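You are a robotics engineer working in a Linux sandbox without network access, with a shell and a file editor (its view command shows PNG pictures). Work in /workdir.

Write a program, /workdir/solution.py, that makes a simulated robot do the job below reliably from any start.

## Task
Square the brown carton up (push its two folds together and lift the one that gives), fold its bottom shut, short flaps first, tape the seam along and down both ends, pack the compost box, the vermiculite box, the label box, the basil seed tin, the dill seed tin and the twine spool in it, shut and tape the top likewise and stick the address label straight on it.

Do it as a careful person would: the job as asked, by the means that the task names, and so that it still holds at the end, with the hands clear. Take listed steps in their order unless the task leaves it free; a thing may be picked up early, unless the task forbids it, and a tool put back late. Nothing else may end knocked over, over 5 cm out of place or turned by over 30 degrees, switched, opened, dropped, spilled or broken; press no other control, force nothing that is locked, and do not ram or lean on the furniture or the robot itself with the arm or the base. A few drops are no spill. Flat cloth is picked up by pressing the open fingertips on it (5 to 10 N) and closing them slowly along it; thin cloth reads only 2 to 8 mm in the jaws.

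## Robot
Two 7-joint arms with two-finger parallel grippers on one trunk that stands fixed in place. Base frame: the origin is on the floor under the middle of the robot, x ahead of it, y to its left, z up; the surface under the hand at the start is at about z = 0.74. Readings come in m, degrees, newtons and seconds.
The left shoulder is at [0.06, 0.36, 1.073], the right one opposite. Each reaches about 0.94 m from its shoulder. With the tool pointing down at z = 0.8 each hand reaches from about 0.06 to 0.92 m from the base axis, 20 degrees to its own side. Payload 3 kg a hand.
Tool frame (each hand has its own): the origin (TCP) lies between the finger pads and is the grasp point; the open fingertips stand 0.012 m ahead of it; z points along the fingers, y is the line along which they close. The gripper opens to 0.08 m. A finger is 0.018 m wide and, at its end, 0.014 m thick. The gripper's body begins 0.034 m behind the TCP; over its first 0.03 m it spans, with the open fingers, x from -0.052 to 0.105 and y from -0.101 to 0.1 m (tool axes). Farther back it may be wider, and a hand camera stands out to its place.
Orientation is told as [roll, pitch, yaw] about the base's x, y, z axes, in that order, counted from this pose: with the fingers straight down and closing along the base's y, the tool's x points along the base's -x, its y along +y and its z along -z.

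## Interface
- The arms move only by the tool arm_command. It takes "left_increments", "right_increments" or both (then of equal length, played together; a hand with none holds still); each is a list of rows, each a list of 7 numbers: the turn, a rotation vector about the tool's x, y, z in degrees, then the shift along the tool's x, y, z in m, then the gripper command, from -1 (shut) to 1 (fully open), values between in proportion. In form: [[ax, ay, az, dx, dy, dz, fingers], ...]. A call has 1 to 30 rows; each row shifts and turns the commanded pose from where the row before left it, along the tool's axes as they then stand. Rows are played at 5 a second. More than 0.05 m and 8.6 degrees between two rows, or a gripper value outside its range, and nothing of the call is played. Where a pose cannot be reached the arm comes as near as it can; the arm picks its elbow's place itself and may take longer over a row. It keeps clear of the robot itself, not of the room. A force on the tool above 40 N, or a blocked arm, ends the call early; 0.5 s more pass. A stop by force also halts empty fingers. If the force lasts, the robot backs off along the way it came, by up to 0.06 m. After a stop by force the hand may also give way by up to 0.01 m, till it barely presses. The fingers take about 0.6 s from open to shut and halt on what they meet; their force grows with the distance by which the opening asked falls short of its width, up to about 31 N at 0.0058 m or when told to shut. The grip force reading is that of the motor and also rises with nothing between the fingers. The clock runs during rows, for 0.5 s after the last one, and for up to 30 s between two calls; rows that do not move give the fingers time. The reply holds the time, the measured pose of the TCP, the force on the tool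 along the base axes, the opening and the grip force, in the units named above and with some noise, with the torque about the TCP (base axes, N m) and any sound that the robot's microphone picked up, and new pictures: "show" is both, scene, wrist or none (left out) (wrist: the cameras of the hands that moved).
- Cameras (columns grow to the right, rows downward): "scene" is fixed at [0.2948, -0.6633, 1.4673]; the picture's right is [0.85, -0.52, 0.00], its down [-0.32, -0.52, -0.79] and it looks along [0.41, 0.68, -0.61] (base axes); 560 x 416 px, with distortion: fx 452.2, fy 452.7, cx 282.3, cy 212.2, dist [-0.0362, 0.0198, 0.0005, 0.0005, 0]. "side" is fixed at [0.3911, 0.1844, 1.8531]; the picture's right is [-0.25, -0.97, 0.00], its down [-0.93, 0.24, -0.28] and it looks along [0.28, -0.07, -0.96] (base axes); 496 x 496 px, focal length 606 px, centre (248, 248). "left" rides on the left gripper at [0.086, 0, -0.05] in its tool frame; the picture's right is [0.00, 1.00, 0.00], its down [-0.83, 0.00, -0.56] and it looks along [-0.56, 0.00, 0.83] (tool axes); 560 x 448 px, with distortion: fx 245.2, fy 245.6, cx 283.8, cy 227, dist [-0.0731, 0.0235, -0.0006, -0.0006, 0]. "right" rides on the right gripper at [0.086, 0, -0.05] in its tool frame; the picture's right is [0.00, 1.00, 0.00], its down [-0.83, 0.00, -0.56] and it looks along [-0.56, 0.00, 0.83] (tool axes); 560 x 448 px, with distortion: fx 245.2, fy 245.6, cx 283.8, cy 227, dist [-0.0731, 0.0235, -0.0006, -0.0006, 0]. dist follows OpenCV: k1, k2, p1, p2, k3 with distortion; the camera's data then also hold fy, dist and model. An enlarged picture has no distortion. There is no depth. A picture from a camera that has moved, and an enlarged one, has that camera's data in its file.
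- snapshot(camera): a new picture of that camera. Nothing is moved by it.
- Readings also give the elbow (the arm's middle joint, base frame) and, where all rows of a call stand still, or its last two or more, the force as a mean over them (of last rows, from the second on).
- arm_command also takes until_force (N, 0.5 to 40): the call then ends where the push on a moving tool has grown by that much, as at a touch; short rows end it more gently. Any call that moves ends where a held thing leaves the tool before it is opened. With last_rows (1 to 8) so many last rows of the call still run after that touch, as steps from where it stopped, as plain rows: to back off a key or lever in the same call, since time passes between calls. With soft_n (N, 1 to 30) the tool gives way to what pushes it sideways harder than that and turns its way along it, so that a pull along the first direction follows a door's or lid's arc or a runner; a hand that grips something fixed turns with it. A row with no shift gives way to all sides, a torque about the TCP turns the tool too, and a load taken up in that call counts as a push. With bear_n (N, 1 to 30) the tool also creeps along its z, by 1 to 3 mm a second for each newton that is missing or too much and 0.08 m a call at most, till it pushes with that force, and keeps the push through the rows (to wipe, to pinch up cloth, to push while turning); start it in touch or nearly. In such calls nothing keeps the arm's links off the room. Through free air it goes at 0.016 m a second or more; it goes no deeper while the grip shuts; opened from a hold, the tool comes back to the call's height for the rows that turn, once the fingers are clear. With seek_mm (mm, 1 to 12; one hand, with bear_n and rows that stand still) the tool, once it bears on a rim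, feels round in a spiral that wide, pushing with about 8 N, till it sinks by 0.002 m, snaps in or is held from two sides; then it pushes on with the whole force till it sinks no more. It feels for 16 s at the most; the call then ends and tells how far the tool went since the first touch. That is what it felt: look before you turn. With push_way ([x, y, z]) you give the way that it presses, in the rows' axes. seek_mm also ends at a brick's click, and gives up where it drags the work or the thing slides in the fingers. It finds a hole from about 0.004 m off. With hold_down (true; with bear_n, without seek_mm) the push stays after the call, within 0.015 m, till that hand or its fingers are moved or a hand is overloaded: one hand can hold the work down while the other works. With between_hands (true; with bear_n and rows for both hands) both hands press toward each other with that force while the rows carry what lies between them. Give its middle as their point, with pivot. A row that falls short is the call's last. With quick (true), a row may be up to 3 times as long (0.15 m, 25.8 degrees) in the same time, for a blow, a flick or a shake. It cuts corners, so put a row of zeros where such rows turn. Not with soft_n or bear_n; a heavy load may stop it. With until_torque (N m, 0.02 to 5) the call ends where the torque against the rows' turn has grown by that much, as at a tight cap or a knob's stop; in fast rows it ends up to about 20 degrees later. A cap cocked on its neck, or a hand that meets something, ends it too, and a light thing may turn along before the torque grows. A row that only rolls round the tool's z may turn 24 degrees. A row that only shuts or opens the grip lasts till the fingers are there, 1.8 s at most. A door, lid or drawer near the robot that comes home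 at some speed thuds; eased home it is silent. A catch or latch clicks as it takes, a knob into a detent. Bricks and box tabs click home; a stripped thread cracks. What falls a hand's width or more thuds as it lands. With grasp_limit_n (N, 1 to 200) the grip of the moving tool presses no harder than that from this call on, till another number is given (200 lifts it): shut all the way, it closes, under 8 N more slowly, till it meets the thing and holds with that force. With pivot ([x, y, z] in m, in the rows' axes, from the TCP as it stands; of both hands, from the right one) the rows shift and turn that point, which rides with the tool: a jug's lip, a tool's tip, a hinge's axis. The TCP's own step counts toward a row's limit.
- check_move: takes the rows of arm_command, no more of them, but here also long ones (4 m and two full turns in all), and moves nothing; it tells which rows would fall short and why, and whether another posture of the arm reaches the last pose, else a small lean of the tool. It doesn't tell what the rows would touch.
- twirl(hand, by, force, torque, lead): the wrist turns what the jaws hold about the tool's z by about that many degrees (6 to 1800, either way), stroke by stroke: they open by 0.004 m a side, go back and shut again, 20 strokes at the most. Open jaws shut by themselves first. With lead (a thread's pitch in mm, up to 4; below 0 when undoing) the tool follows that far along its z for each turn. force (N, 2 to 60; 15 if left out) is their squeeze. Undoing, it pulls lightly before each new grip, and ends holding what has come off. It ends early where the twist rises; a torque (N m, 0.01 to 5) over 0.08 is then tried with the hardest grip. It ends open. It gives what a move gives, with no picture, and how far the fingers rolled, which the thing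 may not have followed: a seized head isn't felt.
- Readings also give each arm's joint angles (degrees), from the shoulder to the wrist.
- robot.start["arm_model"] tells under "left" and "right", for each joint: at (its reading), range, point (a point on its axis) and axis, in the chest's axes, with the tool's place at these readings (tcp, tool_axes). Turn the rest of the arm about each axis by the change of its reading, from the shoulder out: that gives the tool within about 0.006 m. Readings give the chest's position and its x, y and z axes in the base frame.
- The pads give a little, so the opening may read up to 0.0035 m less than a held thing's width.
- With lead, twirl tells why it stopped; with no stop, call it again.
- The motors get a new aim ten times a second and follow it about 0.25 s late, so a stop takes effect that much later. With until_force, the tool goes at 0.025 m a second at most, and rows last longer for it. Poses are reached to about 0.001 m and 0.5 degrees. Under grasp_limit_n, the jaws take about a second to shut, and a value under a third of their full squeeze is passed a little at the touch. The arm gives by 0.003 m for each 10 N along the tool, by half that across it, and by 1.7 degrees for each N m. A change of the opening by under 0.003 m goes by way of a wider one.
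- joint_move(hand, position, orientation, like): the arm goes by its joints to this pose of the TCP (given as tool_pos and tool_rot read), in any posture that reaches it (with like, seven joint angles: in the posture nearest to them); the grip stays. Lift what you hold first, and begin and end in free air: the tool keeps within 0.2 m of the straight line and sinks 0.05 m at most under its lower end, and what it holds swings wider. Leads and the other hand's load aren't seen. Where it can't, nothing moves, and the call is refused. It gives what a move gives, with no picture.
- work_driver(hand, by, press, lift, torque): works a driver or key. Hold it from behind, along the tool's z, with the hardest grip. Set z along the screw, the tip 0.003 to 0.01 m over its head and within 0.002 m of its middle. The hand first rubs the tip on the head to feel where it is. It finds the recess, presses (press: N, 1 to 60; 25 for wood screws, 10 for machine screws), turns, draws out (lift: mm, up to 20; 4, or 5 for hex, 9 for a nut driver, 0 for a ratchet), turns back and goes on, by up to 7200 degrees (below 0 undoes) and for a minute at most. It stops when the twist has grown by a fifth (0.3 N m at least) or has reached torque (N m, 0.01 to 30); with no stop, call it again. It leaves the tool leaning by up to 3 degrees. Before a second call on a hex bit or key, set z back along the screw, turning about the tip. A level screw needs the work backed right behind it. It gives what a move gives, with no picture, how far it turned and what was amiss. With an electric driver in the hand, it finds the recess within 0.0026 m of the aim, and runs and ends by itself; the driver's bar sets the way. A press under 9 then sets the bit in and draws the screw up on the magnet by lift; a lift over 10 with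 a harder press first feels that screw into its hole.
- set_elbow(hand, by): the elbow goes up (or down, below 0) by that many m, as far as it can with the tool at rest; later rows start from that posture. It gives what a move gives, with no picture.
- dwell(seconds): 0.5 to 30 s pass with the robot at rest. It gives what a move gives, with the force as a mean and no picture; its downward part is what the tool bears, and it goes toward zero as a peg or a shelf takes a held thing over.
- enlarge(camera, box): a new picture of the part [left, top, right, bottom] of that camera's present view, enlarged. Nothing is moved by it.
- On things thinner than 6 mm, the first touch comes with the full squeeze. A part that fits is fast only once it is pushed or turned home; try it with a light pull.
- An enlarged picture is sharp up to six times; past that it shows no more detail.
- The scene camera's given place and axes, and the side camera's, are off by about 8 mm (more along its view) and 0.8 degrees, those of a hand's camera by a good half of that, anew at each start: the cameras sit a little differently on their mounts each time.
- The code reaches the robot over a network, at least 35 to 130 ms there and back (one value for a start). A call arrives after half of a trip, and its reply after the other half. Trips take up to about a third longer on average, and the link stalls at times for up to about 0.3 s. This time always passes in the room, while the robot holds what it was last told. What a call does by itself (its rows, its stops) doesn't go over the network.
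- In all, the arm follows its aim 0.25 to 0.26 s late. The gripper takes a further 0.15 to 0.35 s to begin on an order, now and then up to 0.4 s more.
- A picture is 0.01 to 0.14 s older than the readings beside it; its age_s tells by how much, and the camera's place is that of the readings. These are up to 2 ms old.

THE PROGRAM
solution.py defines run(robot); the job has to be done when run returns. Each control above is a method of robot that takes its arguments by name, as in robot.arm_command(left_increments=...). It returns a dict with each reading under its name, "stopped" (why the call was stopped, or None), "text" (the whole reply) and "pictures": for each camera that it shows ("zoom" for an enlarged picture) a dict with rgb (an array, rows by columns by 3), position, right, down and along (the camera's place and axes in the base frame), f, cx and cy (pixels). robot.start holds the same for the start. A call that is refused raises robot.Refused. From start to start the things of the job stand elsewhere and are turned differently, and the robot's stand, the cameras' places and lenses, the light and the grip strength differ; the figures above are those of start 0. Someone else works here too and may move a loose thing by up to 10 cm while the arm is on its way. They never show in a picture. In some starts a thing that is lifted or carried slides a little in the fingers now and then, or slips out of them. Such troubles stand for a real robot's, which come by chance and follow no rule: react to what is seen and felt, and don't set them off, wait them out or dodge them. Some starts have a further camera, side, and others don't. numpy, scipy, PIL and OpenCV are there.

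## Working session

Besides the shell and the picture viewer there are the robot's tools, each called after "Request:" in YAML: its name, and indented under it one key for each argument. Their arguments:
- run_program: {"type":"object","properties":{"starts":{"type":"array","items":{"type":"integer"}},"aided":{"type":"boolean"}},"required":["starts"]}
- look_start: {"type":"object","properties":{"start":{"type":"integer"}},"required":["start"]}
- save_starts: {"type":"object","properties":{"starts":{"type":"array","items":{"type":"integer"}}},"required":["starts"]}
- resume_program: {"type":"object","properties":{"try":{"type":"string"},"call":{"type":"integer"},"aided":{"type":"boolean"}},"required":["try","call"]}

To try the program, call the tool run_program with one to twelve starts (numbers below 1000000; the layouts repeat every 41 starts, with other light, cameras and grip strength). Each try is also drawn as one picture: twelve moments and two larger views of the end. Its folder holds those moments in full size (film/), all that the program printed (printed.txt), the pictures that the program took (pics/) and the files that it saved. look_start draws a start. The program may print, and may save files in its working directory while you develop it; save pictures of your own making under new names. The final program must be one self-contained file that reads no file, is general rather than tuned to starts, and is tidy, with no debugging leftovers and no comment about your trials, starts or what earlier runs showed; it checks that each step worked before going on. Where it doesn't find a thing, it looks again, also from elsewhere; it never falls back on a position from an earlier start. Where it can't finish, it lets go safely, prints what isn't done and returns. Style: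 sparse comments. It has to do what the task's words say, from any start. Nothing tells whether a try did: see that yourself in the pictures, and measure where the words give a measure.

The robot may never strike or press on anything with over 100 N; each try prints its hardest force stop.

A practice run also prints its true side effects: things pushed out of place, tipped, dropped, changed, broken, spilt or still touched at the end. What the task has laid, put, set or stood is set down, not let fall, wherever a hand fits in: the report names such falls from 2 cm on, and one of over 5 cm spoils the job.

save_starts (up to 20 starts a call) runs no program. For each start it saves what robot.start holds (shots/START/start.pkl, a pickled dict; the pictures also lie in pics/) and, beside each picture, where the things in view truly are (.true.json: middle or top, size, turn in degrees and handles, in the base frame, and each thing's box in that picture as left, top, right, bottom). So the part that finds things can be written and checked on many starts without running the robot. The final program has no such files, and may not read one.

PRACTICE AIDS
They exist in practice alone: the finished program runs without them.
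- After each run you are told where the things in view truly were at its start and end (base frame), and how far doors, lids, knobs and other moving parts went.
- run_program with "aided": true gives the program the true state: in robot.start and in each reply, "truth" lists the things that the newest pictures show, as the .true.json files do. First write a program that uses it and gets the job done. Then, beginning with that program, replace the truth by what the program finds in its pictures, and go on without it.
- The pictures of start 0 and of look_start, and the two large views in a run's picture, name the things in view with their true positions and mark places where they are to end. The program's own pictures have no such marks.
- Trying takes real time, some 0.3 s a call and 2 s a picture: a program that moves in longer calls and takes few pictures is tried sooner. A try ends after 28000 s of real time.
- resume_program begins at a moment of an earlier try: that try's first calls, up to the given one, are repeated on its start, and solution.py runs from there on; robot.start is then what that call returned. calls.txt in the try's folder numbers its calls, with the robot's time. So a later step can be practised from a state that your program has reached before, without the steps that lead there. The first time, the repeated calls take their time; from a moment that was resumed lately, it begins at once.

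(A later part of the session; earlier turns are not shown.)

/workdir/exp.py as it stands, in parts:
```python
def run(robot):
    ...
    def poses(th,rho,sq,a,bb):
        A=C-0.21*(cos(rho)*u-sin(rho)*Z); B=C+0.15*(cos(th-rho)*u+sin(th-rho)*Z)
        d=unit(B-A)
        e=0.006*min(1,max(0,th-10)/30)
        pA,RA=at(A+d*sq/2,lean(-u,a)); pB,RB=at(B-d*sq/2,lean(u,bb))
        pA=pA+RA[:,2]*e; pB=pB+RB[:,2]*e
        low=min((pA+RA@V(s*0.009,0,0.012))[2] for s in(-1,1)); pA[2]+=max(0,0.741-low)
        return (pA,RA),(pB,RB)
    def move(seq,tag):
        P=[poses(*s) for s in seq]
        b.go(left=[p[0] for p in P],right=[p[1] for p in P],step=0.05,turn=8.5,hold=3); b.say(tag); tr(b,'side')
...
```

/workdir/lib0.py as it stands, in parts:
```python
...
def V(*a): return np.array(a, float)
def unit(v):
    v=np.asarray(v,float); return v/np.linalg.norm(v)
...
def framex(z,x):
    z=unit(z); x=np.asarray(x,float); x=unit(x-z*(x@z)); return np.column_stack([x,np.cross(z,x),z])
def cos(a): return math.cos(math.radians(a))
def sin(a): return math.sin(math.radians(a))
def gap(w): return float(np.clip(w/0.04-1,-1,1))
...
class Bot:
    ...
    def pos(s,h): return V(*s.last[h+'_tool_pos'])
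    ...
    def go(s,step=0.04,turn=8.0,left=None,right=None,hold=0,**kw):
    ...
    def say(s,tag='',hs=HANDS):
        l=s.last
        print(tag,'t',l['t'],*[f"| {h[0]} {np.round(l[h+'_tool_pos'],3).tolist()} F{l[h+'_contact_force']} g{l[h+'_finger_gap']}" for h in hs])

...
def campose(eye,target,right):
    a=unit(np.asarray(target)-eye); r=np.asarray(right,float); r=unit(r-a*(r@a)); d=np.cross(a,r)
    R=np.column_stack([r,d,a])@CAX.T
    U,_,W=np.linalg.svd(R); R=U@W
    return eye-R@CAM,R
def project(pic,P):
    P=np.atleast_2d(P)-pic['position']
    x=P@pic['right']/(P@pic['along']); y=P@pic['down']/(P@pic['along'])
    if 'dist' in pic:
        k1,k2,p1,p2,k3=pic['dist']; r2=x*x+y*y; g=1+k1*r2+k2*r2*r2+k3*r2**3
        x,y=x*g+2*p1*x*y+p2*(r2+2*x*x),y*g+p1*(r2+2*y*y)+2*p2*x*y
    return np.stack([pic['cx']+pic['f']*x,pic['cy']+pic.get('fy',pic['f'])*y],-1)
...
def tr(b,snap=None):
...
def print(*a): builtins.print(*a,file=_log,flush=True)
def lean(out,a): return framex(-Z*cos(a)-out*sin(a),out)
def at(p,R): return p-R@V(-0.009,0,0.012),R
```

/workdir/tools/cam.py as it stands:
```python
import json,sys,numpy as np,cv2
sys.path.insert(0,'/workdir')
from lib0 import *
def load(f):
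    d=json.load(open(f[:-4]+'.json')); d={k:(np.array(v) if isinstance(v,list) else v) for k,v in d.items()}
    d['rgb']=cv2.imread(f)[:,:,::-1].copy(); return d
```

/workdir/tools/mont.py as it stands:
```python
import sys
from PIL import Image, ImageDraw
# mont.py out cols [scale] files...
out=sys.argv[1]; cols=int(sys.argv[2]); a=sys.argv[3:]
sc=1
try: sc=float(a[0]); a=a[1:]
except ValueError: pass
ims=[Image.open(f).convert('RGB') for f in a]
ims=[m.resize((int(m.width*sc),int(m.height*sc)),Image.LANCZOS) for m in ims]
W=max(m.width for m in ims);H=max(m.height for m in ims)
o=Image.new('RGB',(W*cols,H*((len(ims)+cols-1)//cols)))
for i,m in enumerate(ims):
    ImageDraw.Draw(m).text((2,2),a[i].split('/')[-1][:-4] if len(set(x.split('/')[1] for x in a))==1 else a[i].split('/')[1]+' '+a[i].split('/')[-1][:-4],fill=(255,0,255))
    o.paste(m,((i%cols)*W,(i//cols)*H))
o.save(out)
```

```bash
cd /workdir; d=$(ls -d runs/* | tail -1); cat $d/log.txt | sed 's/lbf.*lw/lw/; s/rbf.*//'
```

```text
down t 19.7 | l [0.425, 0.205, 0.754] F[-0.8, -0.5, 0.1] g0.06 | r [0.426, -0.203, 0.757] F[-0.4, -0.1, 0.1] g0.06
pushed t 22.2 | l [0.425, 0.196, 0.754] F[-0.7, 1.7, 0.0] g0.06 | r [0.426, -0.187, 0.757] F[0.2, -2.7, -0.2] g0.06
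len 0.35925610129743574 [0.42525811 0.18501752 0.74356941] [ 0.42566283 -0.17423858  0.74920202]
10 t 24.4 | l [0.425, 0.195, 0.754] F[-0.1, 14.1, 0.4] g0.06 | r [0.426, -0.184, 0.779] F[-0.3, -13.4, 0.6] g0.06
   truth C[0.427, 0.08, 0.742] yaw-90.0 tilt0 bw=169.9 lw=10.1 
31 t 27.2 | l [0.425, 0.196, 0.754] F[-0.7, 16.7, 0.2] g0.06 | r [0.426, -0.164, 0.829] F[-1.5, -18.3, 7.2] g0.06
   truth C[0.426, 0.08, 0.742] yaw-90.0 tilt0 bw=150.7 lw=29.4 
61 t 30.6 | l [0.425, 0.19, 0.803] F[-0.8, 15.8, 2.4] g0.06 | r [0.427, -0.14, 0.861] F[-0.8, -15.3, 11.8] g0.06
   truth C[0.427, 0.077, 0.767] yaw-90.0 tilt14 btf=0.0 bw=121.2 lw=58.9 
91 t 33.9 | l [0.426, 0.169, 0.853] F[0.9, 11.3, 4.5] g0.06 | r [0.427, -0.108, 0.886] F[-1.8, -10.0, 14.8] g0.06
   truth C[0.427, 0.066, 0.793] yaw-90.0 tilt30 btf=0.0 bw=88.8 lw=91.2 
76 t 36.3 | l [0.426, 0.181, 0.829] F[0.0, 6.7, 1.1] g0.06 | r [0.428, -0.126, 0.874] F[-0.2, -8.6, 10.0] g0.06
   truth C[0.427, 0.072, 0.781] yaw-90.0 tilt22 btf=0.0 bw=105.2 lw=74.8 
61 t 38.7 | l [0.426, 0.19, 0.803] F[0.4, 6.7, 0.3] g0.06 | r [0.427, -0.141, 0.86] F[0.7, -6.9, 6.2] g0.06
   truth C[0.427, 0.077, 0.768] yaw-90.0 tilt14 btf=0.0 bw=120.9 lw=59.1 
46 t 41.0 | l [0.425, 0.195, 0.777] F[0.7, 6.5, 1.3] g0.06 | r [0.426, -0.154, 0.844] F[0.0, -6.4, 4.4] g0.0598
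   truth C[0.426, 0.08, 0.754] yaw-90.0 tilt7 bw=136.2 lw=43.8 
31 t 43.4 | l [0.425, 0.196, 0.754] F[0.5, 4.0, -0.5] g0.06 | r [0.426, -0.164, 0.83] F[-0.4, -4.6, 2.6] g0.0598
   truth C[0.426, 0.08, 0.743] yaw-90.0 tilt1 bw=149.2 lw=30.8 
```

```bash
cd /workdir; python3 - <<'E'
s=open('exp.py').read()
i=s.index("    def move(seq,tag):")
s=s[:i]+'''    def move(seq,tag,snap=True):
        P=[poses(*s) for s in seq]
        b.go(left=[p[0] for p in P],right=[p[1] for p in P],step=0.05,turn=8.5,hold=1)
        b.last=robot.dwell(seconds=2); b.say(tag)
        if snap: tr(b,'side')
    move([(2.3,0,0.004,8,20),(3,0,0.008,8,20),(5,0,0.011,8,20),(7,0,0.011,8,20),(10,0,0.011,8,18)],'10',0)
    move([(t,0,0.011,8,18-(t-10)*0.6) for t in range(13,23,3)],'22')
    mid=V(0.426,0.02,0.79)
    def air(th,z):
        d=math.sqrt(.21**2+.15**2+2*.21*.15*cos(th)); al=math.degrees(math.asin(.21*sin(th)/d))
        a=max(5,al-48)
        pA,RA=at(V(.426,.015,z)-u*d/2,lean(-u,a)); pB,RB=at(V(.426,.015,z)+u*d/2,lean(u,5))
        return (pA+RA[:,2]*0.004,RA),(pB+RB[:,2]*0.004,RB)
    def amove(seq,tag):
        P=[air(t,0.775+0.14*sin(min(t,100)*.9)) for t in seq]
        b.go(left=[p[0] for p in P],right=[p[1] for p in P],step=0.015,turn=4,hold=1)
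        b.last=robot.dwell(seconds=2); b.say(tag); tr(b,'side')
    amove([32],'32')
    t0=32
    for t in (50,70,90,110,125,115,105,95,85,75,65,55):
        amove(np.linspace(t0,t,5)[1:],str(t)); t0=t
'''
open('exp.py','w').write(s)
E
cat lib0.py exp.py > solution.py
```

```text
(no output)
```

Request:
resume_program:
  try: "runs/008_start0"
  call: 12
  aided: true

```text
start 0: the program ran to its end; ended at 89 s after 47 calls; force stops 0; side effects: none; picture: runs/012_start0/film.png
truly, at the start (base frame, m): brown carton middle [0.634, 0.004, 0.742], turned -86.0 degrees; compost box middle [0.635, 0.193, 0.76], turned 109.0 degrees; brown carton inside top [0.589, 0.001, 0.818], turned -86.0 degrees; vermiculite box middle [0.852, 0.389, 0.758], turned -154.0 degrees; label box middle [0.634, 0.453, 0.75], turned -50.0 degrees; basil seed tin middle [0.6, 0.285, 0.752], turned -125.0 degrees; dill seed tin middle [0.766, 0.424, 0.752], turned 13.0 degrees; twine spool middle [0.725, 0.318, 0.76], turned -132.0 degrees; address label middle [0.89, -0.315, 0.815], turned -108.0 degrees; brown carton back wall middle [0.644, -0.146, 0.751], turned to 178.0 degrees (shut 90.0, open 0.0); brown carton back bottom flap middle [0.555, -0.151, 0.751], turned to 0.0 degrees (shut 90.0, open 0.0); brown carton right wall middle [0.646, -0.176, 0.744], turned to 2.0 degrees (shut 90.0, open 0.0); brown carton right bottom flap middle [0.561, -0.181, 0.744], turned to -0.0 degrees (shut 90.0, open 0.0); brown carton back top flap middle [0.732, -0.14, 0.751], turned to 0.0 degrees (shut 90.0, open 0.0); brown carton right top flap middle [0.73, -0.17, 0.744], turned to -0.0 degrees (shut 90.0, open 0.0); brown carton front bottom flap middle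 [0.545, -0.002, 0.742], turned to 0.0 degrees (shut 90.0, open 0.0)
truly, at the end (base frame, m): brown carton middle [0.426, 0.032, 0.836], turned -90.0 degrees; compost box middle [0.632, 0.201, 0.76], turned 101.0 degrees; brown carton inside top [0.381, -0.036, 0.871], turned -90.0 degrees; vermiculite box middle [0.852, 0.389, 0.758], turned -154.0 degrees; label box middle [0.634, 0.453, 0.75], turned -50.0 degrees; basil seed tin middle [0.6, 0.285, 0.752], turned -125.0 degrees; dill seed tin middle [0.766, 0.424, 0.752], turned 13.0 degrees; twine spool middle [0.725, 0.318, 0.76], turned -132.0 degrees; address label middle [0.89, -0.315, 0.815], turned -108.0 degrees; brown carton back wall middle [0.426, -0.122, 0.837], turned to 117.8 degrees (shut 90.0, open 0.0); brown carton back top flap middle [0.514, -0.122, 0.838], turned to -0.0 degrees (shut 90.0, open 0.0); brown carton back bottom flap middle [0.337, -0.121, 0.837], turned to 0.0 degrees (shut 90.0, open 0.0); brown carton left wall middle [0.426, 0.004, 0.931], turned to 62.2 degrees (shut 90.0, open 0.0); brown carton right top flap middle [0.511, -0.094, 0.742], turned to -0.0 degrees (shut 90.0, open 0.0); brown carton right bottom flap middle [0.341, -0.094, 0.742], turned to 0.0 degrees (shut 90.0, open 0.0); brown carton front bottom flap middle [0.337, 0.032, 0.836], turned to 0.1 degrees (shut 90.0, open 0.0)
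truly, parts that move: brown carton back wall turns from 90 (shut) to 0 (open) degrees: 178 at the start, 52.6 to 178 on the way, 117.8 at the end; brown carton back bottom flap turns from 90 (shut) to 0 (open) degrees: 0 at the start, 0 to 0 on the way, 0 at the end; brown carton right wall turns from 90 (shut) to 0 (open) degrees: 2 at the start, 2 to 127.4 on the way, 62.2 at the end; brown carton right bottom flap turns from 90 (shut) to 0 (open) degrees: -0 at the start, -0 to -0 on the way, 0 at the end; brown carton back top flap turns from 90 (shut) to 0 (open) degrees: 0 at the start, 0 to 0 on the way, -0 at the end; brown carton right top flap turns from 90 (shut) to 0 (open) degrees: -0 at the start, -0 to -0 on the way, -0 at the end; brown carton front bottom flap turns from 90 (shut) to 0 (open) degrees: 0 at the start, 0 to 0.1 on the way, 0.1 at the end; brown carton left wall turns from 90 (shut) to 0 (open) degrees: 2 at the start, 2 to 127.4 on the way, 62.2 at the end
```

```bash
cd /workdir; d=$(ls -d runs/* | tail -1); cat $d/log.txt | sed 's/lbf.*lw/lw/; s/rbf.*//'
```

```text
down t 19.8 | l [0.425, 0.205, 0.754] F[-0.8, -0.4, 0.2] g0.06 | r [0.426, -0.202, 0.757] F[-0.4, 0.0, 0.1] g0.06
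pushed t 22.2 | l [0.425, 0.196, 0.754] F[-0.7, 1.9, 0.5] g0.06 | r [0.426, -0.186, 0.758] F[0.2, -2.1, 0.0] g0.06
len 0.3590703694163241 [0.42540247 0.18511749 0.74376936] [ 0.42624189 -0.17395288  0.74938003]
10 t 26.6 | l [0.425, 0.195, 0.754] F[0.1, 14.4, 0.3] g0.06 | r [0.426, -0.184, 0.779] F[-0.9, -13.1, 1.6] g0.06
22 t 30.9 | l [0.425, 0.196, 0.754] F[0.1, 18.0, 1.3] g0.06 | r [0.426, -0.175, 0.807] F[0.2, -18.4, 5.1] g0.06
   truth C[0.426, 0.081, 0.742] yaw-90.0 tilt0 bw=159.1 lw=20.9 
32 t 35.9 | l [0.426, 0.199, 0.85] F[0.1, 3.6, -0.1] g0.06 | r [0.426, -0.17, 0.849] F[0.5, -3.6, -0.3] g0.06
   truth C[0.426, 0.087, 0.814] yaw-90.0 tilt13 bw=150.0 lw=30.0 
50 t 40.3 | l [0.426, 0.189, 0.882] F[-0.8, 2.7, 0.2] g0.06 | r [0.425, -0.16, 0.88] F[-0.3, -3.1, -0.1] g0.0601
   truth C[0.426, 0.081, 0.831] yaw-90.0 tilt21 bw=129.8 lw=50.2 
70 t 44.7 | l [0.426, 0.173, 0.907] F[0.8, 2.2, -0.8] g0.06 | r [0.427, -0.144, 0.907] F[-0.1, -2.2, 0.4] g0.06
   truth C[0.426, 0.071, 0.844] yaw-90.0 tilt29 bbf=0.0 bw=109.0 lw=71.0 
90 t 49.1 | l [0.426, 0.154, 0.921] F[0.6, 1.1, -1.6] g0.06 | r [0.426, -0.124, 0.92] F[-0.8, -1.7, -0.5] g0.06
   truth C[0.426, 0.058, 0.847] yaw-90.0 tilt36 bbf=0.0 bw=88.5 lw=91.5 
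110 t 53.5 | l [0.425, 0.132, 0.92] F[-0.4, 1.4, -0.7] g0.0602 | r [0.426, -0.102, 0.923] F[-0.9, -0.4, 0.0] g0.0602
   truth C[0.426, 0.041, 0.84] yaw-90.0 tilt42 bw=68.4 lw=111.6 
125 t 58.0 | l [0.426, 0.113, 0.918] F[0.0, 1.1, -0.1] g0.0602 | r [0.427, -0.083, 0.922] F[-0.6, -1.5, -0.1] g0.0602
   truth C[0.427, 0.026, 0.837] yaw-90.0 tilt46 bw=52.7 lw=127.3 
115 t 62.4 | l [0.426, 0.126, 0.919] F[-0.1, -0.2, -0.7] g0.0599 | r [0.426, -0.095, 0.922] F[-1.0, 0.4, -0.2] g0.0601
   truth C[0.426, 0.032, 0.836] yaw-90.0 tilt62 bbf=0.0 btf=-0.0 bw=117.8 fbf=0.1 lw=62.2
105 t 66.8 | l [0.426, 0.138, 0.92] F[0.6, -0.3, 0.2] g0.0599 | r [0.426, -0.107, 0.922] F[-0.9, 0.2, 1.0] g0.0601
   truth C[0.426, 0.032, 0.836] yaw-90.0 tilt62 bbf=0.0 btf=-0.0 bw=117.8 fbf=0.1 lw=62.2
95 t 71.2 | l [0.425, 0.148, 0.921] F[0.0, 0.2, 0.0] g0.0599 | r [0.426, -0.119, 0.922] F[0.2, -0.4, 0.4] g0.0601
   truth C[0.426, 0.032, 0.836] yaw-90.0 tilt62 bbf=0.0 btf=-0.0 bw=117.8 fbf=0.1 lw=62.2
85 t 75.6 | l [0.426, 0.158, 0.918] F[0.4, -0.1, 0.1] g0.0599 | r [0.426, -0.13, 0.918] F[0.5, 0.5, 0.7] g0.0601
   truth C[0.426, 0.032, 0.836] yaw-90.0 tilt62 bbf=0.0 btf=-0.0 bw=117.8 fbf=0.1 lw=62.2
75 t 80.0 | l [0.426, 0.168, 0.911] F[-0.1, 0.1, 0.1] g0.0599 | r [0.426, -0.139, 0.912] F[0.2, -0.3, 0.2] g0.0601
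   truth C[0.426, 0.032, 0.836] yaw-90.0 tilt62 bbf=0.0 btf=-0.0 bw=117.8 lw=62.2 rw=62.2
65 t 84.4 | l [0.425, 0.177, 0.902] F[0.5, -0.1, -0.3] g0.0599 | r [0.427, -0.148, 0.901] F[0.2, -0.4, -0.1] g0.0601
   truth C[0.426, 0.032, 0.836] yaw-90.0 tilt62 bbf=0.0 btf=-0.0 bw=117.8 lw=62.2 rw=62.2
55 t 88.8 | l [0.426, 0.185, 0.889] F[-0.3, -0.6, 0.3] g0.0599 | r [0.426, -0.156, 0.889] F[-0.1, -0.9, -0.2] g0.0601
   truth C[0.426, 0.032, 0.836] yaw-90.0 tilt62 bbf=0.0 btf=-0.0 bw=117.8 lw=62.2 
```

```bash
cd /workdir
cat > tmp/x.py <<'E'
import sys,glob; sys.path.insert(0,'tools')
from cam import *
def ray(pic,u,v): return unit(pic['along']+pic['right']*(u-pic['cx'])/pic['f']+pic['down']*(v-pic['cy'])/pic['f'])
def tri(obs):
    A=np.zeros((3,3));b=np.zeros(3)
    for pic,u,v in obs:
        d=ray(pic,u,v); M=np.eye(3)-np.outer(d,d); A+=M; b+=M@pic['position']
    return np.linalg.solve(A,b)
def onz(pic,u,v,z):
    d=ray(pic,u,v); return pic['position']+d*(z-pic['position'][2])/d[2]
L=lambda n:load(f'runs/006_start0/pics/{n:03d}_zoom.png')
p2,p4,p7,p11,p14=L(2),L(4),L(7),L(11),L(14)
print(p2['rgb'].shape)
roller=tri([(p2,276,44),(p4,97,137),(p7,280,61),(p11,454,262)]); print('roller top',roller)
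print('roller r',np.linalg.norm(onz(p2,220,44,roller[2])-onz(p2,333,44,roller[2]))/2)
blade=tri([(p2,320,175),(p7,310,163),(p11,330,290)]); print('blade tip',blade)
blade2=tri([(p2,363,130),(p7,350,128),(p11,367,315)]); print('blade root',blade2)
zt=0.794
roll=(onz(p4,161,229,zt)+onz(p4,304,229,zt))/2; print('roll',roll,np.linalg.norm(onz(p4,161,229,zt)-onz(p4,304,229,zt))/2)
h0=onz(p4,311,200,0.783);h1=onz(p4,480,214,0.783)
print('handle',h0,h1,'w',np.linalg.norm(onz(p4,400,194,0.783)-onz(p4,398,220,0.783)))
g1=unit(h1-h0); g2=np.cross(-Z,g1)
for n,p in (('blade',blade),('root',blade2),('roll',roll),('h0',h0),('h1',h1),('truthc',V(.585,-.427,0)),('truthh',V(.576,-.332,0))): print(n,round((p-roller)@g1,4),round((p-roller)@g2,4))
print(g1,g2)
print('handle z',tri([(p4,311,188),(p14,163,228)]),tri([(p4,480,202),(p14,447,235)]))
E
python3 tmp/x.py
cat > tools/kin.py <<'E'
import pickle,sys,numpy as np
sys.path.insert(0,'/workdir')
from lib0 import *
from builtins import print
M=pickle.load(open('/workdir/shots/0/start.pkl','rb'))['arm_model']
CH=V(0,0,1.073)
def rod(a,t):
    K=np.array([[0,-a[2],a[1]],[a[2],0,-a[0]],[-a[1],a[0],0]]); return np.eye(3)+np.sin(t)*K+(1-np.cos(t))*K@K
def fk(h,q):
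    m=M[h]; R=np.eye(3); t=CH.copy(); P=[];A=[]
    for i in range(7):
        a=unit(m['axis'][i]); p=np.array(m['point'][i])
        P.append(R@p+t); A.append(R@a)
        Q=rod(a,np.radians(q[i]-m['at'][i])); t=t+R@(p-Q@p); R=R@Q
    return R@np.array(m['tcp'])+t, R@np.array(m['tool_axes']).T, np.array(P),np.array(A)
def ik(h,p,R,q0,it=60,null=0.05):
    q=np.array(q0,float); lo,hi=np.array(M[h]['range']).T; mid=(lo+hi)/2; half=(hi-lo)/2
    for k in range(it):
        pp,RR,P,A=fk(h,q)
        e=np.r_[p-pp,0.3*Rot.from_matrix(R@RR.T).as_rotvec()]
        J=np.vstack([np.cross(A,pp-P).T,0.3*A.T])
        Ji=J.T@np.linalg.inv(J@J.T+1e-5*np.eye(6))
        x=(q-mid)/half
        g=-x**5*6-0.2*x*V(0,0,1,0,0.3,0,0)
        dq=Ji@e+(np.eye(7)-Ji@J)@g*null*(k<it-8)
        dq*=min(1,0.2/max(1e-9,abs(dq).max()))
        q=np.clip(q+np.degrees(dq),lo,hi)
    pp,RR,P,A=fk(h,q)
    return q,np.linalg.norm(p-pp)+0.3*np.linalg.norm(Rot.from_matrix(R@RR.T).as_rotvec())
def margin(h,q):
    lo,hi=np.array(M[h]['range']).T; return np.minimum(q-lo,hi-q).min()
def follow(h,poses,q0=None,n=6):
    q=np.array(M[h]['at'] if q0 is None else q0); p,R,_,_=fk(h,q); out=[]
    for pp,RR in poses:
        rv=Rot.from_matrix(RR@R.T).as_rotvec()
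        for s in np.linspace(0,1,n+1)[1:]:
            q,e=ik(h,p+(pp-p)*s,Rot.from_rotvec(rv*s).as_matrix()@R,q,it=14 if s<1 else 40)
        p,R=pp,RR; out.append((q.copy(),e))
    return out
E
```

```text
(no output)
```

```bash
cd /workdir; echo "from builtins import print" >> tools/cam.py; python3 tmp/x.py
```

```text
(445, 560, 3)
roller top [ 0.52229519 -0.56148219  0.79178004]
roller r 0.011660627416027625
blade tip [ 0.54896735 -0.55233951  0.7916669 ]
blade root [ 0.54002069 -0.54353461  0.7918629 ]
roll [ 0.58981481 -0.46129699  0.794     ] 0.05194203695940186
handle [ 0.56826316 -0.40317306  0.783     ] [ 0.57880119 -0.27473466  0.783     ] w 0.01981698612885879
blade 0.0113 0.0258
root 0.0193 0.0162
roll 0.1054 0.0591
h0 0.1615 0.0329
h1 0.2904 0.0329
truthc 0.1392 0.0515
truthh 0.2331 0.0348
[0.0817726  0.99665101 0.        ] [ 0.99665101 -0.0817726   0.        ]
handle z [ 0.55951811 -0.40188762  0.78641937] [ 0.57014185 -0.27666197  0.78373015]
```

```bash
cd /workdir
cat > tmp/x.py <<'E'
import sys; sys.path.insert(0,'tools')
from kin import *
def gunpose(roller,s,beta,sign,gam=0,grip=0.18):
    g1=cos(beta)*s+sin(beta)*Z; g2=-sin(beta)*s+cos(beta)*Z; n=np.cross(g1,g2)
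    z=n*cos(gam)-g1*sin(gam)
    return roller+grip*g1+0.034*g2, framex(z,sign*g1)
def path(c,s,H,sign,gam):
    P=[(-.117,H-.05,145),(-.117,H,135),(-.105,H+.012,100),(0,H+.012,95),(.105,H+.012,90),(.117,H,20),(.117,H-.05,10)]
    return [gunpose(c+s*a+Z*z,s,be,sign,gam) for a,z,be in P]
np.set_printoptions(precision=0,suppress=True,linewidth=200)
for c in (V(.45,0,.74),V(.55,-.05,.74)):
  for az in (180,150,120,90):
    for sign in(1,-1):
      for gam in (0,45):
        s=V(cos(az),sin(az),0); w=[]
        for H in (0.176,0.101):
            pre=[(V(.55,-.35,.8),framex(-Z*cos(gam)-Y*sin(gam),sign*Y)),(V(.55,-.25,1.05),framex(-Z*cos(gam)-Y*sin(gam),sign*Y)),gunpose(c+Z*.22,s,100,sign,gam)]
            o=follow('right',pre+path(c,s,H,sign,gam),n=4)
            w.append((max(e for q,e in o),min(margin('right',q) for q,e in o)))
        print(c[:2]*100,az,sign,gam,[(round(a,3),round(b)) for a,b in w],o[3][0],o[-1][0])
E
time python3 tmp/x.py | sed 's/np.float64//g'
```

```text
[45.  0.] 180 1 0 [((0.083), 0), ((0.052), 0)] [ 7. 60. 11. 78. 93. 75. 96.] [ -17.   43.   49.  167.  123.   71. -110.]
[45.  0.] 180 1 45 [((0.094), 0), ((1.475), 0)] [ 20.  88. -37.  20.  97. 111. 119.] [-18.  99.  -4.   6.  85.  84. 119.]
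[45.  0.] 180 -1 0 [((0.204), 0), ((0.253), 0)] [  4.  61.  14.  78.  90.  73. -84.] [ -42.  -37.  130.  174.  164.  107. -209.]
[45.  0.] 180 -1 45 [((1.725), 0), ((1.816), 0)] [  6.  87.  33.  22.  25. 101. -49.] [ 28. -11. 139.   6. 164. -33. -27.]
[45.  0.] 150 1 0 [((0.293), 0), ((0.0), 3)] [ -8.  42.  15. 113. 118.  68.  72.] [  -9.   81.   58.  149.  153.   83. -145.]
[45.  0.] 150 1 45 [((0.271), 0), ((0.068), 0)] [ 27.  50. -30.  91.  87.  90. 105.] [-32. -86. 127. 102. 145. -33.  58.]
[45.  0.] 150 -1 0 [((0.218), 0), ((0.374), 0)] [  -9.   42.   16.  113.  117.   68. -108.] [ 141.   28.  -51.  153.  164.   58. -209.]
[45.  0.] 150 -1 45 [((0.0), 22), ((0.073), 0)] [ 10.  46.  -7.  92.  74.  79. -73.] [ -32.  -85.  127.  103.  143.  -33. -120.]
[45.  0.] 120 1 0 [((0.15), 0), ((0.15), 0)] [-49.  39.  45. 143. 140.  67.  40.] [   6.   98.   68.  122.  164.  102. -155.]
[45.  0.] 120 1 45 [((0.325), 0), ((0.578), 0)] [ 29.  27. -33. 132. 102.  73.  93.] [-94. -89. 164.  27.  98. -33.  23.]
[45.  0.] 120 -1 0 [((0.342), 0), ((0.332), 0)] [ -60.   49.   54.  142.  137.   60. -148.] [132.  96. -55.  94. 105. -33. -84.]
[45.  0.] 120 -1 45 [((0.0), 25), ((0.0), 23)] [ 37.  29. -41. 132. 105.  76. -86.] [-50. -76. 121.  92. -24.  61.  39.]
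[45.  0.] 90 1 0 [((0.965), 0), ((2.372), 0)] [  10.  -99. -164.  174.  -17.  -33.   61.] [ 164.   44.   98.    6.  133.  -33. -209.]
[45.  0.] 90 1 45 [((0.438), 0), ((0.616), 0)] [  89.  -35. -101.  160.  134.   32.   47.] [-110.  -81.  164.   34.   93.  -33.   16.]
[45.  0.] 90 -1 0 [((0.411), 0), ((0.411), 0)] [102.  87. -33. 171.  53. -33. 119.] [ 92.  63. -27.  82. -84.  65.  62.]
[45.  0.] 90 -1 45 [((0.301), 0), ((0.641), 0)] [-85.  69.  55. 171. -24. -33. -14.] [-117.  -79.  164.   28.   97.  -33. -163.]
[55. -5.] 180 1 0 [((0.014), 0), ((1.137), 0)] [  8.  96.   3.  14.  90.  82. 119.] [ 15.  99.  -4.   6.  80.  91. 119.]
[55. -5.] 180 1 45 [((2.389), 0), ((0.601), 0)] [ 14.  89. -49.  15. 111. 117. 119.] [ 24.  15.  37. 174. 164.  97. -90.]
[55. -5.] 180 -1 0 [((0.074), 0), ((0.291), 0)] [ -5.  97.  61.  28.  30.  71. -55.] [  35.   22.   -8.  165.  117.   96. -209.]
[55. -5.] 180 -1 45 [((1.196), 0), ((1.116), 0)] [  0.  90.  45.  18.   8. 105. -48.] [  69.   99.   -2.    6.  -67.  158. -132.]
[55. -5.] 150 1 0 [((0.038), 0), ((0.0), 7)] [-16.  55.  21.  91. 104.  61.  83.] [ -24.   72.   58.  149.  148.   69. -136.]
[55. -5.] 150 1 45 [((0.014), 0), ((0.778), 0)] [ 10.  68. -21.  56.  82.  94. 119.] [ 51.  11.  38. 174. 164.  91. -83.]
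[55. -5.] 150 -1 0 [((0.277), 0), ((0.327), 0)] [-14.  54.  20.  91. 105.  62. -96.] [ 135.   41.  -55.  156.  164.   72. -209.]
[55. -5.] 150 -1 45 [((0.004), 0), ((0.0), 4)] [ -2.  66.   1.  57.  63.  85. -59.] [-35. -87. 130. 121. 118. -29. -90.]
[55. -5.] 120 1 0 [((0.144), 0), ((0.067), 0)] [-35.  39.  31. 126. 137.  63.  54.] [  -7.   92.   66.  124.  164.   91. -151.]
[55. -5.] 120 1 45 [((0.281), 0), ((0.35), 0)] [ 14.  37. -24. 112.  96.  74. 101.] [143.  99. -84. 109.  54.  39. 119.]
[55. -5.] 120 -1 0 [((0.15), 0), ((0.33), 0)] [ -43.   43.   38.  125.  134.   59. -130.] [ 138.   99.  -77.  101.  155.   -4. -107.]
[55. -5.] 120 -1 45 [((0.0), 30), ((0.0), 27)] [  4.  35. -13. 112.  92.  69. -79.] [100.  53. -30.  98. -67.  68.  59.]
[55. -5.] 90 1 0 [((0.806), 0), ((0.782), 0)] [  77.  -99. -133.  157.  -31.  -33.  117.] [164. -99. -96.  93. -18. -33.   3.]
[55. -5.] 90 1 45 [((0.468), 0), ((0.554), 0)] [  97.  -49. -108.  141.  123.   18.   52.] [-112.  -80.  164.   44.   83.  -33.   31.]
[55. -5.] 90 -1 0 [((0.301), 0), ((0.445), 0)] [-76. -83. 119. 157. 164.  55. -59.] [  74.   93.  -11.   34.   92.  -33. -133.]
[55. -5.] 90 -1 45 [((0.029), 4), ((0.548), 0)] [-84.  68.  57. 154. -33. -28.   2.] [-117.  -81.  158.   38.   90.  -33. -149.]
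real	0m16.923s
user	0m17.069s
sys	0m0.044s
```

```bash
cd /workdir; cat >> lib0.py <<'E'
def gunpose(roller,s,beta,sign=-1,gam=0,grip=0.18):
    g1=cos(beta)*s+sin(beta)*Z; g2=-sin(beta)*s+cos(beta)*Z; n=np.cross(g1,g2)
    return roller+grip*g1+0.034*g2, framex(n*cos(gam)-g1*sin(gam),sign*g1)
def ft(b,h,tag=''):
    l=b.last; print(tag,'t',l['t'],np.round(b.pos(h),3).tolist(),'F',l[h+'_contact_force'],'T',l[h+'_ft_torque'],'gap',l[h+'_finger_gap'],l[h+'_gripper_force'],'q',np.round(l[h+'_joint angles']).astype(int).tolist())
def watch(b,cam,P,half):
    b.last2=b.r.snapshot(camera=cam); pic=b.last2['pictures'][cam]
    u,v=project(pic,P)[0]; H,W=pic['rgb'].shape[:2]
    u=min(max(u,half),W-half); v=min(max(v,half),H-half)
    return b.r.enlarge(camera=cam,box=[int(u-half),int(v-half),int(u+half),int(v+half)])
E
cat > exp.py <<'E'
def run(robot):
    b=Bot(robot); h='right'
    g1=V(0.087,0.996,0); P=V(0.576,-0.332,0.769)-0.053*g1
    R=framex(-Z,-g1)
    s=V(cos(160),sin(160),0); n=np.cross(s,Z); N=V(0.46,-0.16,0.752)
    b.go(right=[(P+0.15*Z,R,gap(.06))],left=[campose(N+0.08*s+0.27*n+0.15*Z,N+0.08*s+0.05*Z,-s)]); b.say()
    b.go(right=[(P,R)],step=0.03); ft(b,h,'at')
    b.go(right=[(P,R,-1)],hold=4); ft(b,h,'shut')
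    b.go(right=[(P+0.1*Z,R)],step=0.02); b.last=robot.dwell(seconds=2); ft(b,h,'up')
    t=robot.snapshot(camera='right')['truth']; print([x for x in t if 'gun' in x['name']])
    b.go(right=[(P+0.25*Z,R),gunpose(N+0.06*Z,s,100)],step=0.03,turn=6); b.last=robot.dwell(seconds=2); ft(b,h,'over')
    t=watch(b,'left',N+0.12*Z,150)['truth']; print([x for x in t if 'gun' in x['name']])
    b.go(right=[gunpose(N+0.015*Z,s,100)]); 
    b.go(right=[gunpose(N-0.02*Z,s,100)],until_force=4); ft(b,h,'touch')
    p=b.cmd[h][0]-0.001*Z
    b.go(right=[(p,None)],hold=4); ft(b,h,'press'); watch(b,'left',N+0.02*Z,50)
    for i in range(5):
        b.go(right=[(p+0.02*(i+1)*s,None)],step=0.01,hold=3); ft(b,h,'roll')
    t=watch(b,'left',N+0.06*s+0.02*Z,100)['truth']; print([x for x in t if 'tape' in x['name']])
E
cat lib0.py exp.py > solution.py
```

```text
(no output)
```

Request:
run_program:
  starts: [0]
  aided: true

```text
start 0: the program ran to its end; ended at 33 s after 22 calls; force stops 0; side effects: kit gun is still touched; picture: runs/013_start0/film.png
truly, at the start (base frame, m): brown carton middle [0.634, 0.004, 0.742], turned -86.0 degrees; compost box middle [0.635, 0.193, 0.76], turned 109.0 degrees; brown carton inside top [0.589, 0.001, 0.818], turned -86.0 degrees; vermiculite box middle [0.852, 0.389, 0.758], turned -154.0 degrees; label box middle [0.634, 0.453, 0.75], turned -50.0 degrees; basil seed tin middle [0.6, 0.285, 0.752], turned -125.0 degrees; dill seed tin middle [0.766, 0.424, 0.752], turned 13.0 degrees; twine spool middle [0.725, 0.318, 0.76], turned -132.0 degrees; address label middle [0.89, -0.315, 0.815], turned -108.0 degrees; brown carton back wall middle [0.644, -0.146, 0.751], turned to 178.0 degrees (shut 90.0,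 open 0.0); brown carton back bottom flap middle [0.555, -0.151, 0.751], turned to 0.0 degrees (shut 90.0, open 0.0); brown carton right wall middle [0.646, -0.176, 0.744], turned to 2.0 degrees (shut 90.0, open 0.0); brown carton right bottom flap middle [0.561, -0.181, 0.744], turned to -0.0 degrees (shut 90.0, open 0.0); brown carton back top flap middle [0.732, -0.14, 0.751], turned to 0.0 degrees (shut 90.0, open 0.0); brown carton right top flap middle [0.73, -0.17, 0.744], turned to -0.0 degrees (shut 90.0, open 0.0); brown carton front bottom flap middle [0.545, -0.002, 0.742], turned to 0.0 degrees (shut 90.0, open 0.0)
truly, at the end (base frame, m): compost box middle [0.635, 0.193, 0.76], turned 109.0 degrees; brown carton inside top [0.589, 0.001, 0.818], turned -86.0 degrees; vermiculite box middle [0.852, 0.389, 0.758], turned -154.0 degrees; label box middle [0.634, 0.453, 0.75], turned -50.0 degrees; basil seed tin middle [0.6, 0.285, 0.752], turned -125.0 degrees; dill seed tin middle [0.766, 0.424, 0.752], turned 13.0 degrees; twine spool middle [0.725, 0.318, 0.76], turned -132.0 degrees; address label middle [0.89, -0.315, 0.815], turned -108.0 degrees; red tape gun middle [0.437, -0.152, 0.882], turned 160.0 degrees; brown carton left bottom flap middle [0.547, 0.029, 0.748], turned to 0.0 degrees (shut 90.0, open 0.0); brown carton front bottom flap middle [0.545, -0.002, 0.742], turned to 0.0 degrees (shut 90.0, open 0.0); brown carton back bottom flap middle [0.555, -0.151, 0.751], turned to 0.0 degrees (shut 90.0, open 0.0); brown carton right bottom flap middle [0.561, -0.181, 0.744], turned to -0.0 degrees (shut 90.0, open 0.0); brown carton left wall middle [0.632, 0.034, 0.748], turned to 2.0 degrees (shut 90.0, open 0.0); brown carton back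 wall middle [0.644, -0.146, 0.751], turned to 178.0 degrees (shut 90.0, open 0.0); brown carton right wall middle [0.646, -0.176, 0.744], turned to 2.0 degrees (shut 90.0, open 0.0)
truly, parts that move: brown carton back wall turns from 90 (shut) to 0 (open) degrees: 178 at the start, 178 to 178 on the way, 178 at the end; brown carton back bottom flap turns from 90 (shut) to 0 (open) degrees: 0 at the start, 0 to 0 on the way, 0 at the end; brown carton right wall turns from 90 (shut) to 0 (open) degrees: 2 at the start, 2 to 2 on the way, 2 at the end; brown carton right bottom flap turns from 90 (shut) to 0 (open) degrees: -0 at the start, -0 to -0 on the way, -0 at the end; brown carton back top flap turns from 90 (shut) to 0 (open) degrees: 0 at the start, 0 to 0 on the way, 0 at the end; brown carton right top flap turns from 90 (shut) to 0 (open) degrees: -0 at the start, -0 to -0 on the way, -0 at the end; brown carton front bottom flap turns from 90 (shut) to 0 (open) degrees: 0 at the start, 0 to 0 on the way, 0 at the end; brown carton left bottom flap turns from 90 (shut) to 0 (open) degrees: 0 at the start, 0 to 0 on the way, 0 at the end
```

```bash
cd /workdir; d=$(ls -d runs/* | tail -1); cat $d/log.txt; python3 tools/mont.py tmp/a.png 3 $d/pics/*zoom.png
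```

```text
 t 3.6 | l [0.444, 0.028, 0.911] F[-0.1, 0.5, 0.5] g0.0802 | r [0.572, -0.385, 0.918] F[-0.5, -0.1, -0.4] g0.0599
at t 5.3 [0.572, -0.385, 0.768] F [-0.9, 0.0, -0.4] T [-0.01, -0.01, 0.01] gap 0.0599 0.1 q [-2, 28, 0, 133, 1, 19, -88]
shut t 7.6 [0.572, -0.385, 0.768] F [-0.4, -0.7, -0.4] T [0.18, -0.06, -0.02] gap 0.0223 30.9 q [-2, 28, 0, 133, 1, 19, -88]
up t 12.0 [0.572, -0.385, 0.868] F [0.5, 0.1, -3.4] T [0.26, 0.09, 0.02] gap 0.0223 31.1 q [-3, 14, 0, 135, 0, 31, -88]
[{'name': 'red tape gun', 'centre': [0.585, -0.426, 0.869], 'size': [0.307, 0.125, 0.058], 'yaw': -95.0, 'tilt': 0, 'foot_top_z': [0.84, 0.898], 'handles': [[0.576, -0.332, 0.869]]}]
over t 19.6 [0.521, -0.182, 0.983] F [-0.7, 0.3, -3.9] T [0.01, 0.02, 0.0] gap 0.0223 31.1 q [2, 7, -3, 148, 108, 82, -146]
[{'name': 'red tape gun', 'centre': [0.53, -0.186, 0.94], 'size': [0.307, 0.125, 0.058], 'yaw': 159.0, 'tilt': 90, 'foot_top_z': [0.778, 1.102], 'handles': [[0.529, -0.186, 1.035]]}]
touch t 22.5 [0.521, -0.182, 0.925] F [1.2, -0.1, -3.1] T [0.02, 0.13, 0.05] gap 0.0223 30.9 q [2, 17, -3, 145, 108, 85, -153]
press t 24.1 [0.521, -0.183, 0.925] F [0.8, -0.3, -0.9] T [0.05, 0.14, -0.04] gap 0.0223 31.0 q [2, 17, -3, 145, 108, 85, -153]
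roll t 26.0 [0.502, -0.175, 0.925] F [-0.2, 0.1, 0.6] T [0.17, 0.34, 0.02] gap 0.0223 30.9 q [2, 15, -2, 148, 109, 85, -154]
roll t 27.6 [0.484, -0.169, 0.925] F [0.9, -0.2, 3.8] T [0.14, 0.32, -0.04] gap 0.0223 31.4 q [3, 14, -2, 152, 110, 85, -156]
roll t 29.3 [0.465, -0.162, 0.925] F [0.8, -0.6, -0.5] T [0.15, 0.3, 0.02] gap 0.0223 30.6 q [3, 12, -1, 154, 111, 85, -157]
roll t 30.9 [0.446, -0.155, 0.925] F [0.2, 0.8, -0.7] T [0.18, 0.26, -0.01] gap 0.0223 31.0 q [4, 10, 0, 158, 113, 85, -159]
roll t 32.5 [0.428, -0.148, 0.925] F [0.1, -0.1, -1.8] T [0.1, 0.13, 0.0] gap 0.0223 30.6 q [4, 9, 0, 160, 114, 85, -160]
[{'name': 'red tape gun', 'centre': [0.437, -0.152, 0.882], 'size': [0.307, 0.125, 0.058], 'yaw': 160.0, 'tilt': 90, 'foot_top_z': [0.72, 1.044], 'handles': [[0.437, -0.152, 0.977]]}]
```

View /workdir/tmp/a.png

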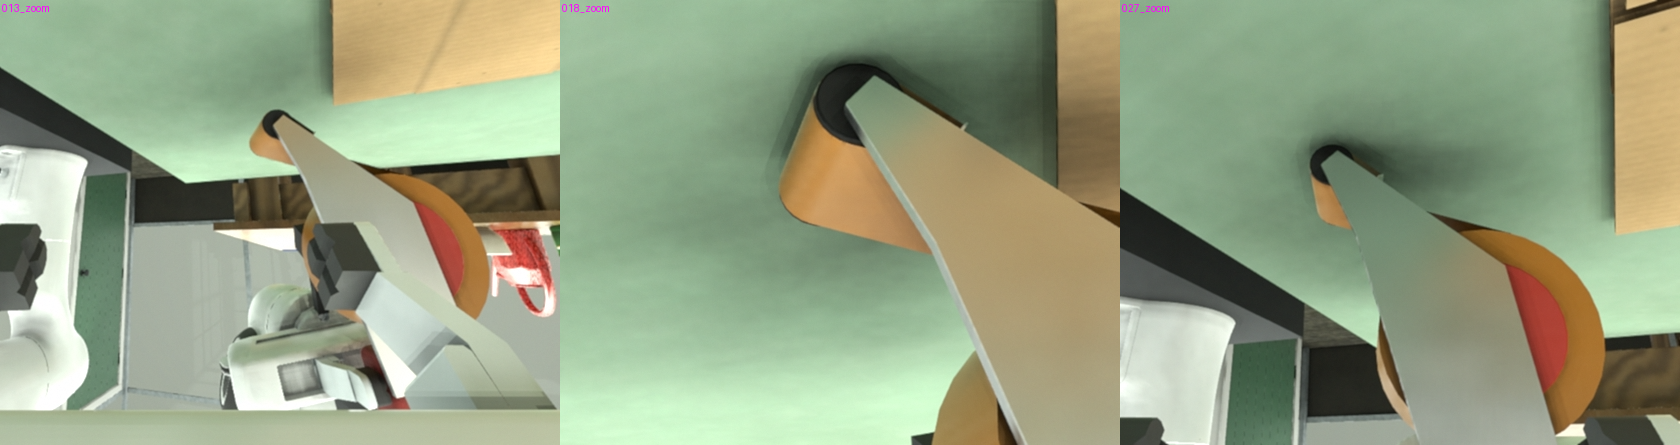

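```bash
cd /workdir
cat > exp.py <<'E'
def run(robot):
    b=Bot(robot); h='right'
    b.go(left=[(b.pos('left')+0.01*Y+0.1*Z,None)],right=[(b.pos('right')-0.01*Y+0.1*Z,None)])
    g1=V(0.087,0.996,0); P=V(0.576,-0.332,0.769)-0.053*g1
    R=framex(-Z,-g1)
    s=V(cos(170),sin(170),0); n=np.cross(s,Z); N=V(0.53,-0.13,0.765)
    b.go(right=[(P+0.15*Z,R,gap(.06))],left=[(V(0.426,0.10,0.80),lean(Y,20))]); b.say()
    b.go(left=[(V(0.426,0.10,0.75),None)],until_force=5)
    b.go(left=[(b.cmd['left'][0]-0.005*Z,None)])
    b.go(right=[(P,R)],step=0.03)
    b.go(right=[(P,R,-1)],hold=4)
    b.go(right=[(P+0.1*Z,R)],step=0.02)
    b.go(right=[(P+0.25*Z,R),gunpose(N+0.06*Z,s,100)],step=0.03,turn=6)
    b.go(right=[gunpose(N+0.015*Z,s,100)]); 
    b.go(right=[gunpose(N-0.02*Z,s,100)],until_force=4); ft(b,h,'touch')
    p=b.cmd[h][0]-0.004*Z
    b.go(right=[(p,None)],hold=4); ft(b,h,'press'); watch(b,'left',N+0.02*Z,80)
    for i in range(6):
        b.go(right=[(p+0.02*(i+1)*s,None)],step=0.01,hold=3); ft(b,h,'roll')
    t=watch(b,'left',N+0.06*s+0.02*Z,100)['truth']; print([x for x in t if 'tape' in x['name']])
    watch(b,'side',N+0.06*s,60)
    b.go(right=[(b.cmd[h][0]+0.04*Z+0.03*s,None)],step=0.01,hold=3); ft(b,h,'lift')
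    t=watch(b,'left',N+0.1*s+0.02*Z,100)['truth']; print([x for x in t if 'tape' in x['name']])
E
cat lib0.py exp.py > solution.py
```

```text
(no output)
```

Request:
resume_program:
  try: "runs/008_start0"
  call: 12
  aided: true

```text
start 0: the program ran to its end; ended at 53 s after 26 calls; force stops 0; side effects: kit carton left is still touched; kit gun is still touched; picture: runs/014_start0/film.png
truly, at the start (base frame, m): brown carton middle [0.634, 0.004, 0.742], turned -86.0 degrees; compost box middle [0.635, 0.193, 0.76], turned 109.0 degrees; brown carton inside top [0.589, 0.001, 0.818], turned -86.0 degrees; vermiculite box middle [0.852, 0.389, 0.758], turned -154.0 degrees; label box middle [0.634, 0.453, 0.75], turned -50.0 degrees; basil seed tin middle [0.6, 0.285, 0.752], turned -125.0 degrees; dill seed tin middle [0.766, 0.424, 0.752], turned 13.0 degrees; twine spool middle [0.725, 0.318, 0.76], turned -132.0 degrees; address label middle [0.89, -0.315, 0.815], turned -108.0 degrees; brown carton back wall middle [0.644, -0.146, 0.751], turned to 178.0 degrees (shut 90.0, open 0.0); brown carton back bottom flap middle [0.555, -0.151, 0.751], turned to 0.0 degrees (shut 90.0, open 0.0); brown carton right wall middle [0.646, -0.176, 0.744], turned to 2.0 degrees (shut 90.0, open 0.0); brown carton right bottom flap middle [0.561, -0.181, 0.744], turned to -0.0 degrees (shut 90.0, open 0.0); brown carton back top flap middle [0.732, -0.14, 0.751], turned to 0.0 degrees (shut 90.0, open 0.0); brown carton right top flap middle [0.73, -0.17, 0.744], turned to -0.0 degrees (shut 90.0, open 0.0); brown carton front bottom flap middle [0.545, -0.002, 0.742], turned to 0.0 degrees (shut 90.0, open 0.0)
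truly, at the end (base frame, m): brown carton middle [0.426, 0.077, 0.742], turned -90.0 degrees; compost box middle [0.632, 0.201, 0.76], turned 101.0 degrees; brown carton inside top [0.382, 0.077, 0.818], turned -90.0 degrees; vermiculite box middle [0.852, 0.389, 0.758], turned -154.0 degrees; label box middle [0.634, 0.453, 0.75], turned -50.0 degrees; basil seed tin middle [0.6, 0.285, 0.752], turned -125.0 degrees; dill seed tin middle [0.766, 0.424, 0.752], turned 13.0 degrees; twine spool middle [0.725, 0.318, 0.76], turned -132.0 degrees; address label middle [0.89, -0.315, 0.815], turned -108.0 degrees; brown carton left wall middle [0.426, 0.107, 0.748], turned to 2.0 degrees (shut 90.0, open 0.0); red tape gun middle [0.456, -0.117, 0.93], turned 169.0 degrees; brown carton left top flap middle [0.511, 0.107, 0.748], turned to -0.0 degrees (shut 90.0, open 0.0); brown carton left bottom flap middle [0.341, 0.107, 0.748], turned to 0.0 degrees (shut 90.0, open 0.0); brown carton front top flap middle [0.515, 0.077, 0.742], turned to 0.1 degrees (shut 90.0, open 0.0); brown carton front bottom flap middle [0.338, 0.077, 0.742], turned to 0.1 degrees (shut 90.0, open 0.0); brown carton back wall middle [0.426, -0.073, 0.751], turned to 178.0 degrees (shut 90.0, open 0.0)
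truly, parts that move: brown carton back wall turns from 90 (shut) to 0 (open) degrees: 178 at the start, 178 to 178 on the way, 178 at the end; brown carton back bottom flap turns from 90 (shut) to 0 (open) degrees: 0 at the start, 0 to 0 on the way, 0 at the end; brown carton right wall turns from 90 (shut) to 0 (open) degrees: 2 at the start, 2 to 2 on the way, 2 at the end; brown carton right bottom flap turns from 90 (shut) to 0 (open) degrees: -0 at the start, -0 to 0.1 on the way, 0.1 at the end; brown carton back top flap turns from 90 (shut) to 0 (open) degrees: 0 at the start, 0 to 0 on the way, 0 at the end; brown carton right top flap turns from 90 (shut) to 0 (open) degrees: -0 at the start, -0 to -0 on the way, 0 at the end; brown carton front bottom flap turns from 90 (shut) to 0 (open) degrees: 0 at the start, 0 to 0.1 on the way, 0.1 at the end; brown carton left wall turns from 90 (shut) to 0 (open) degrees: 2 at the start, 2 to 2 on the way, 2 at the end
```

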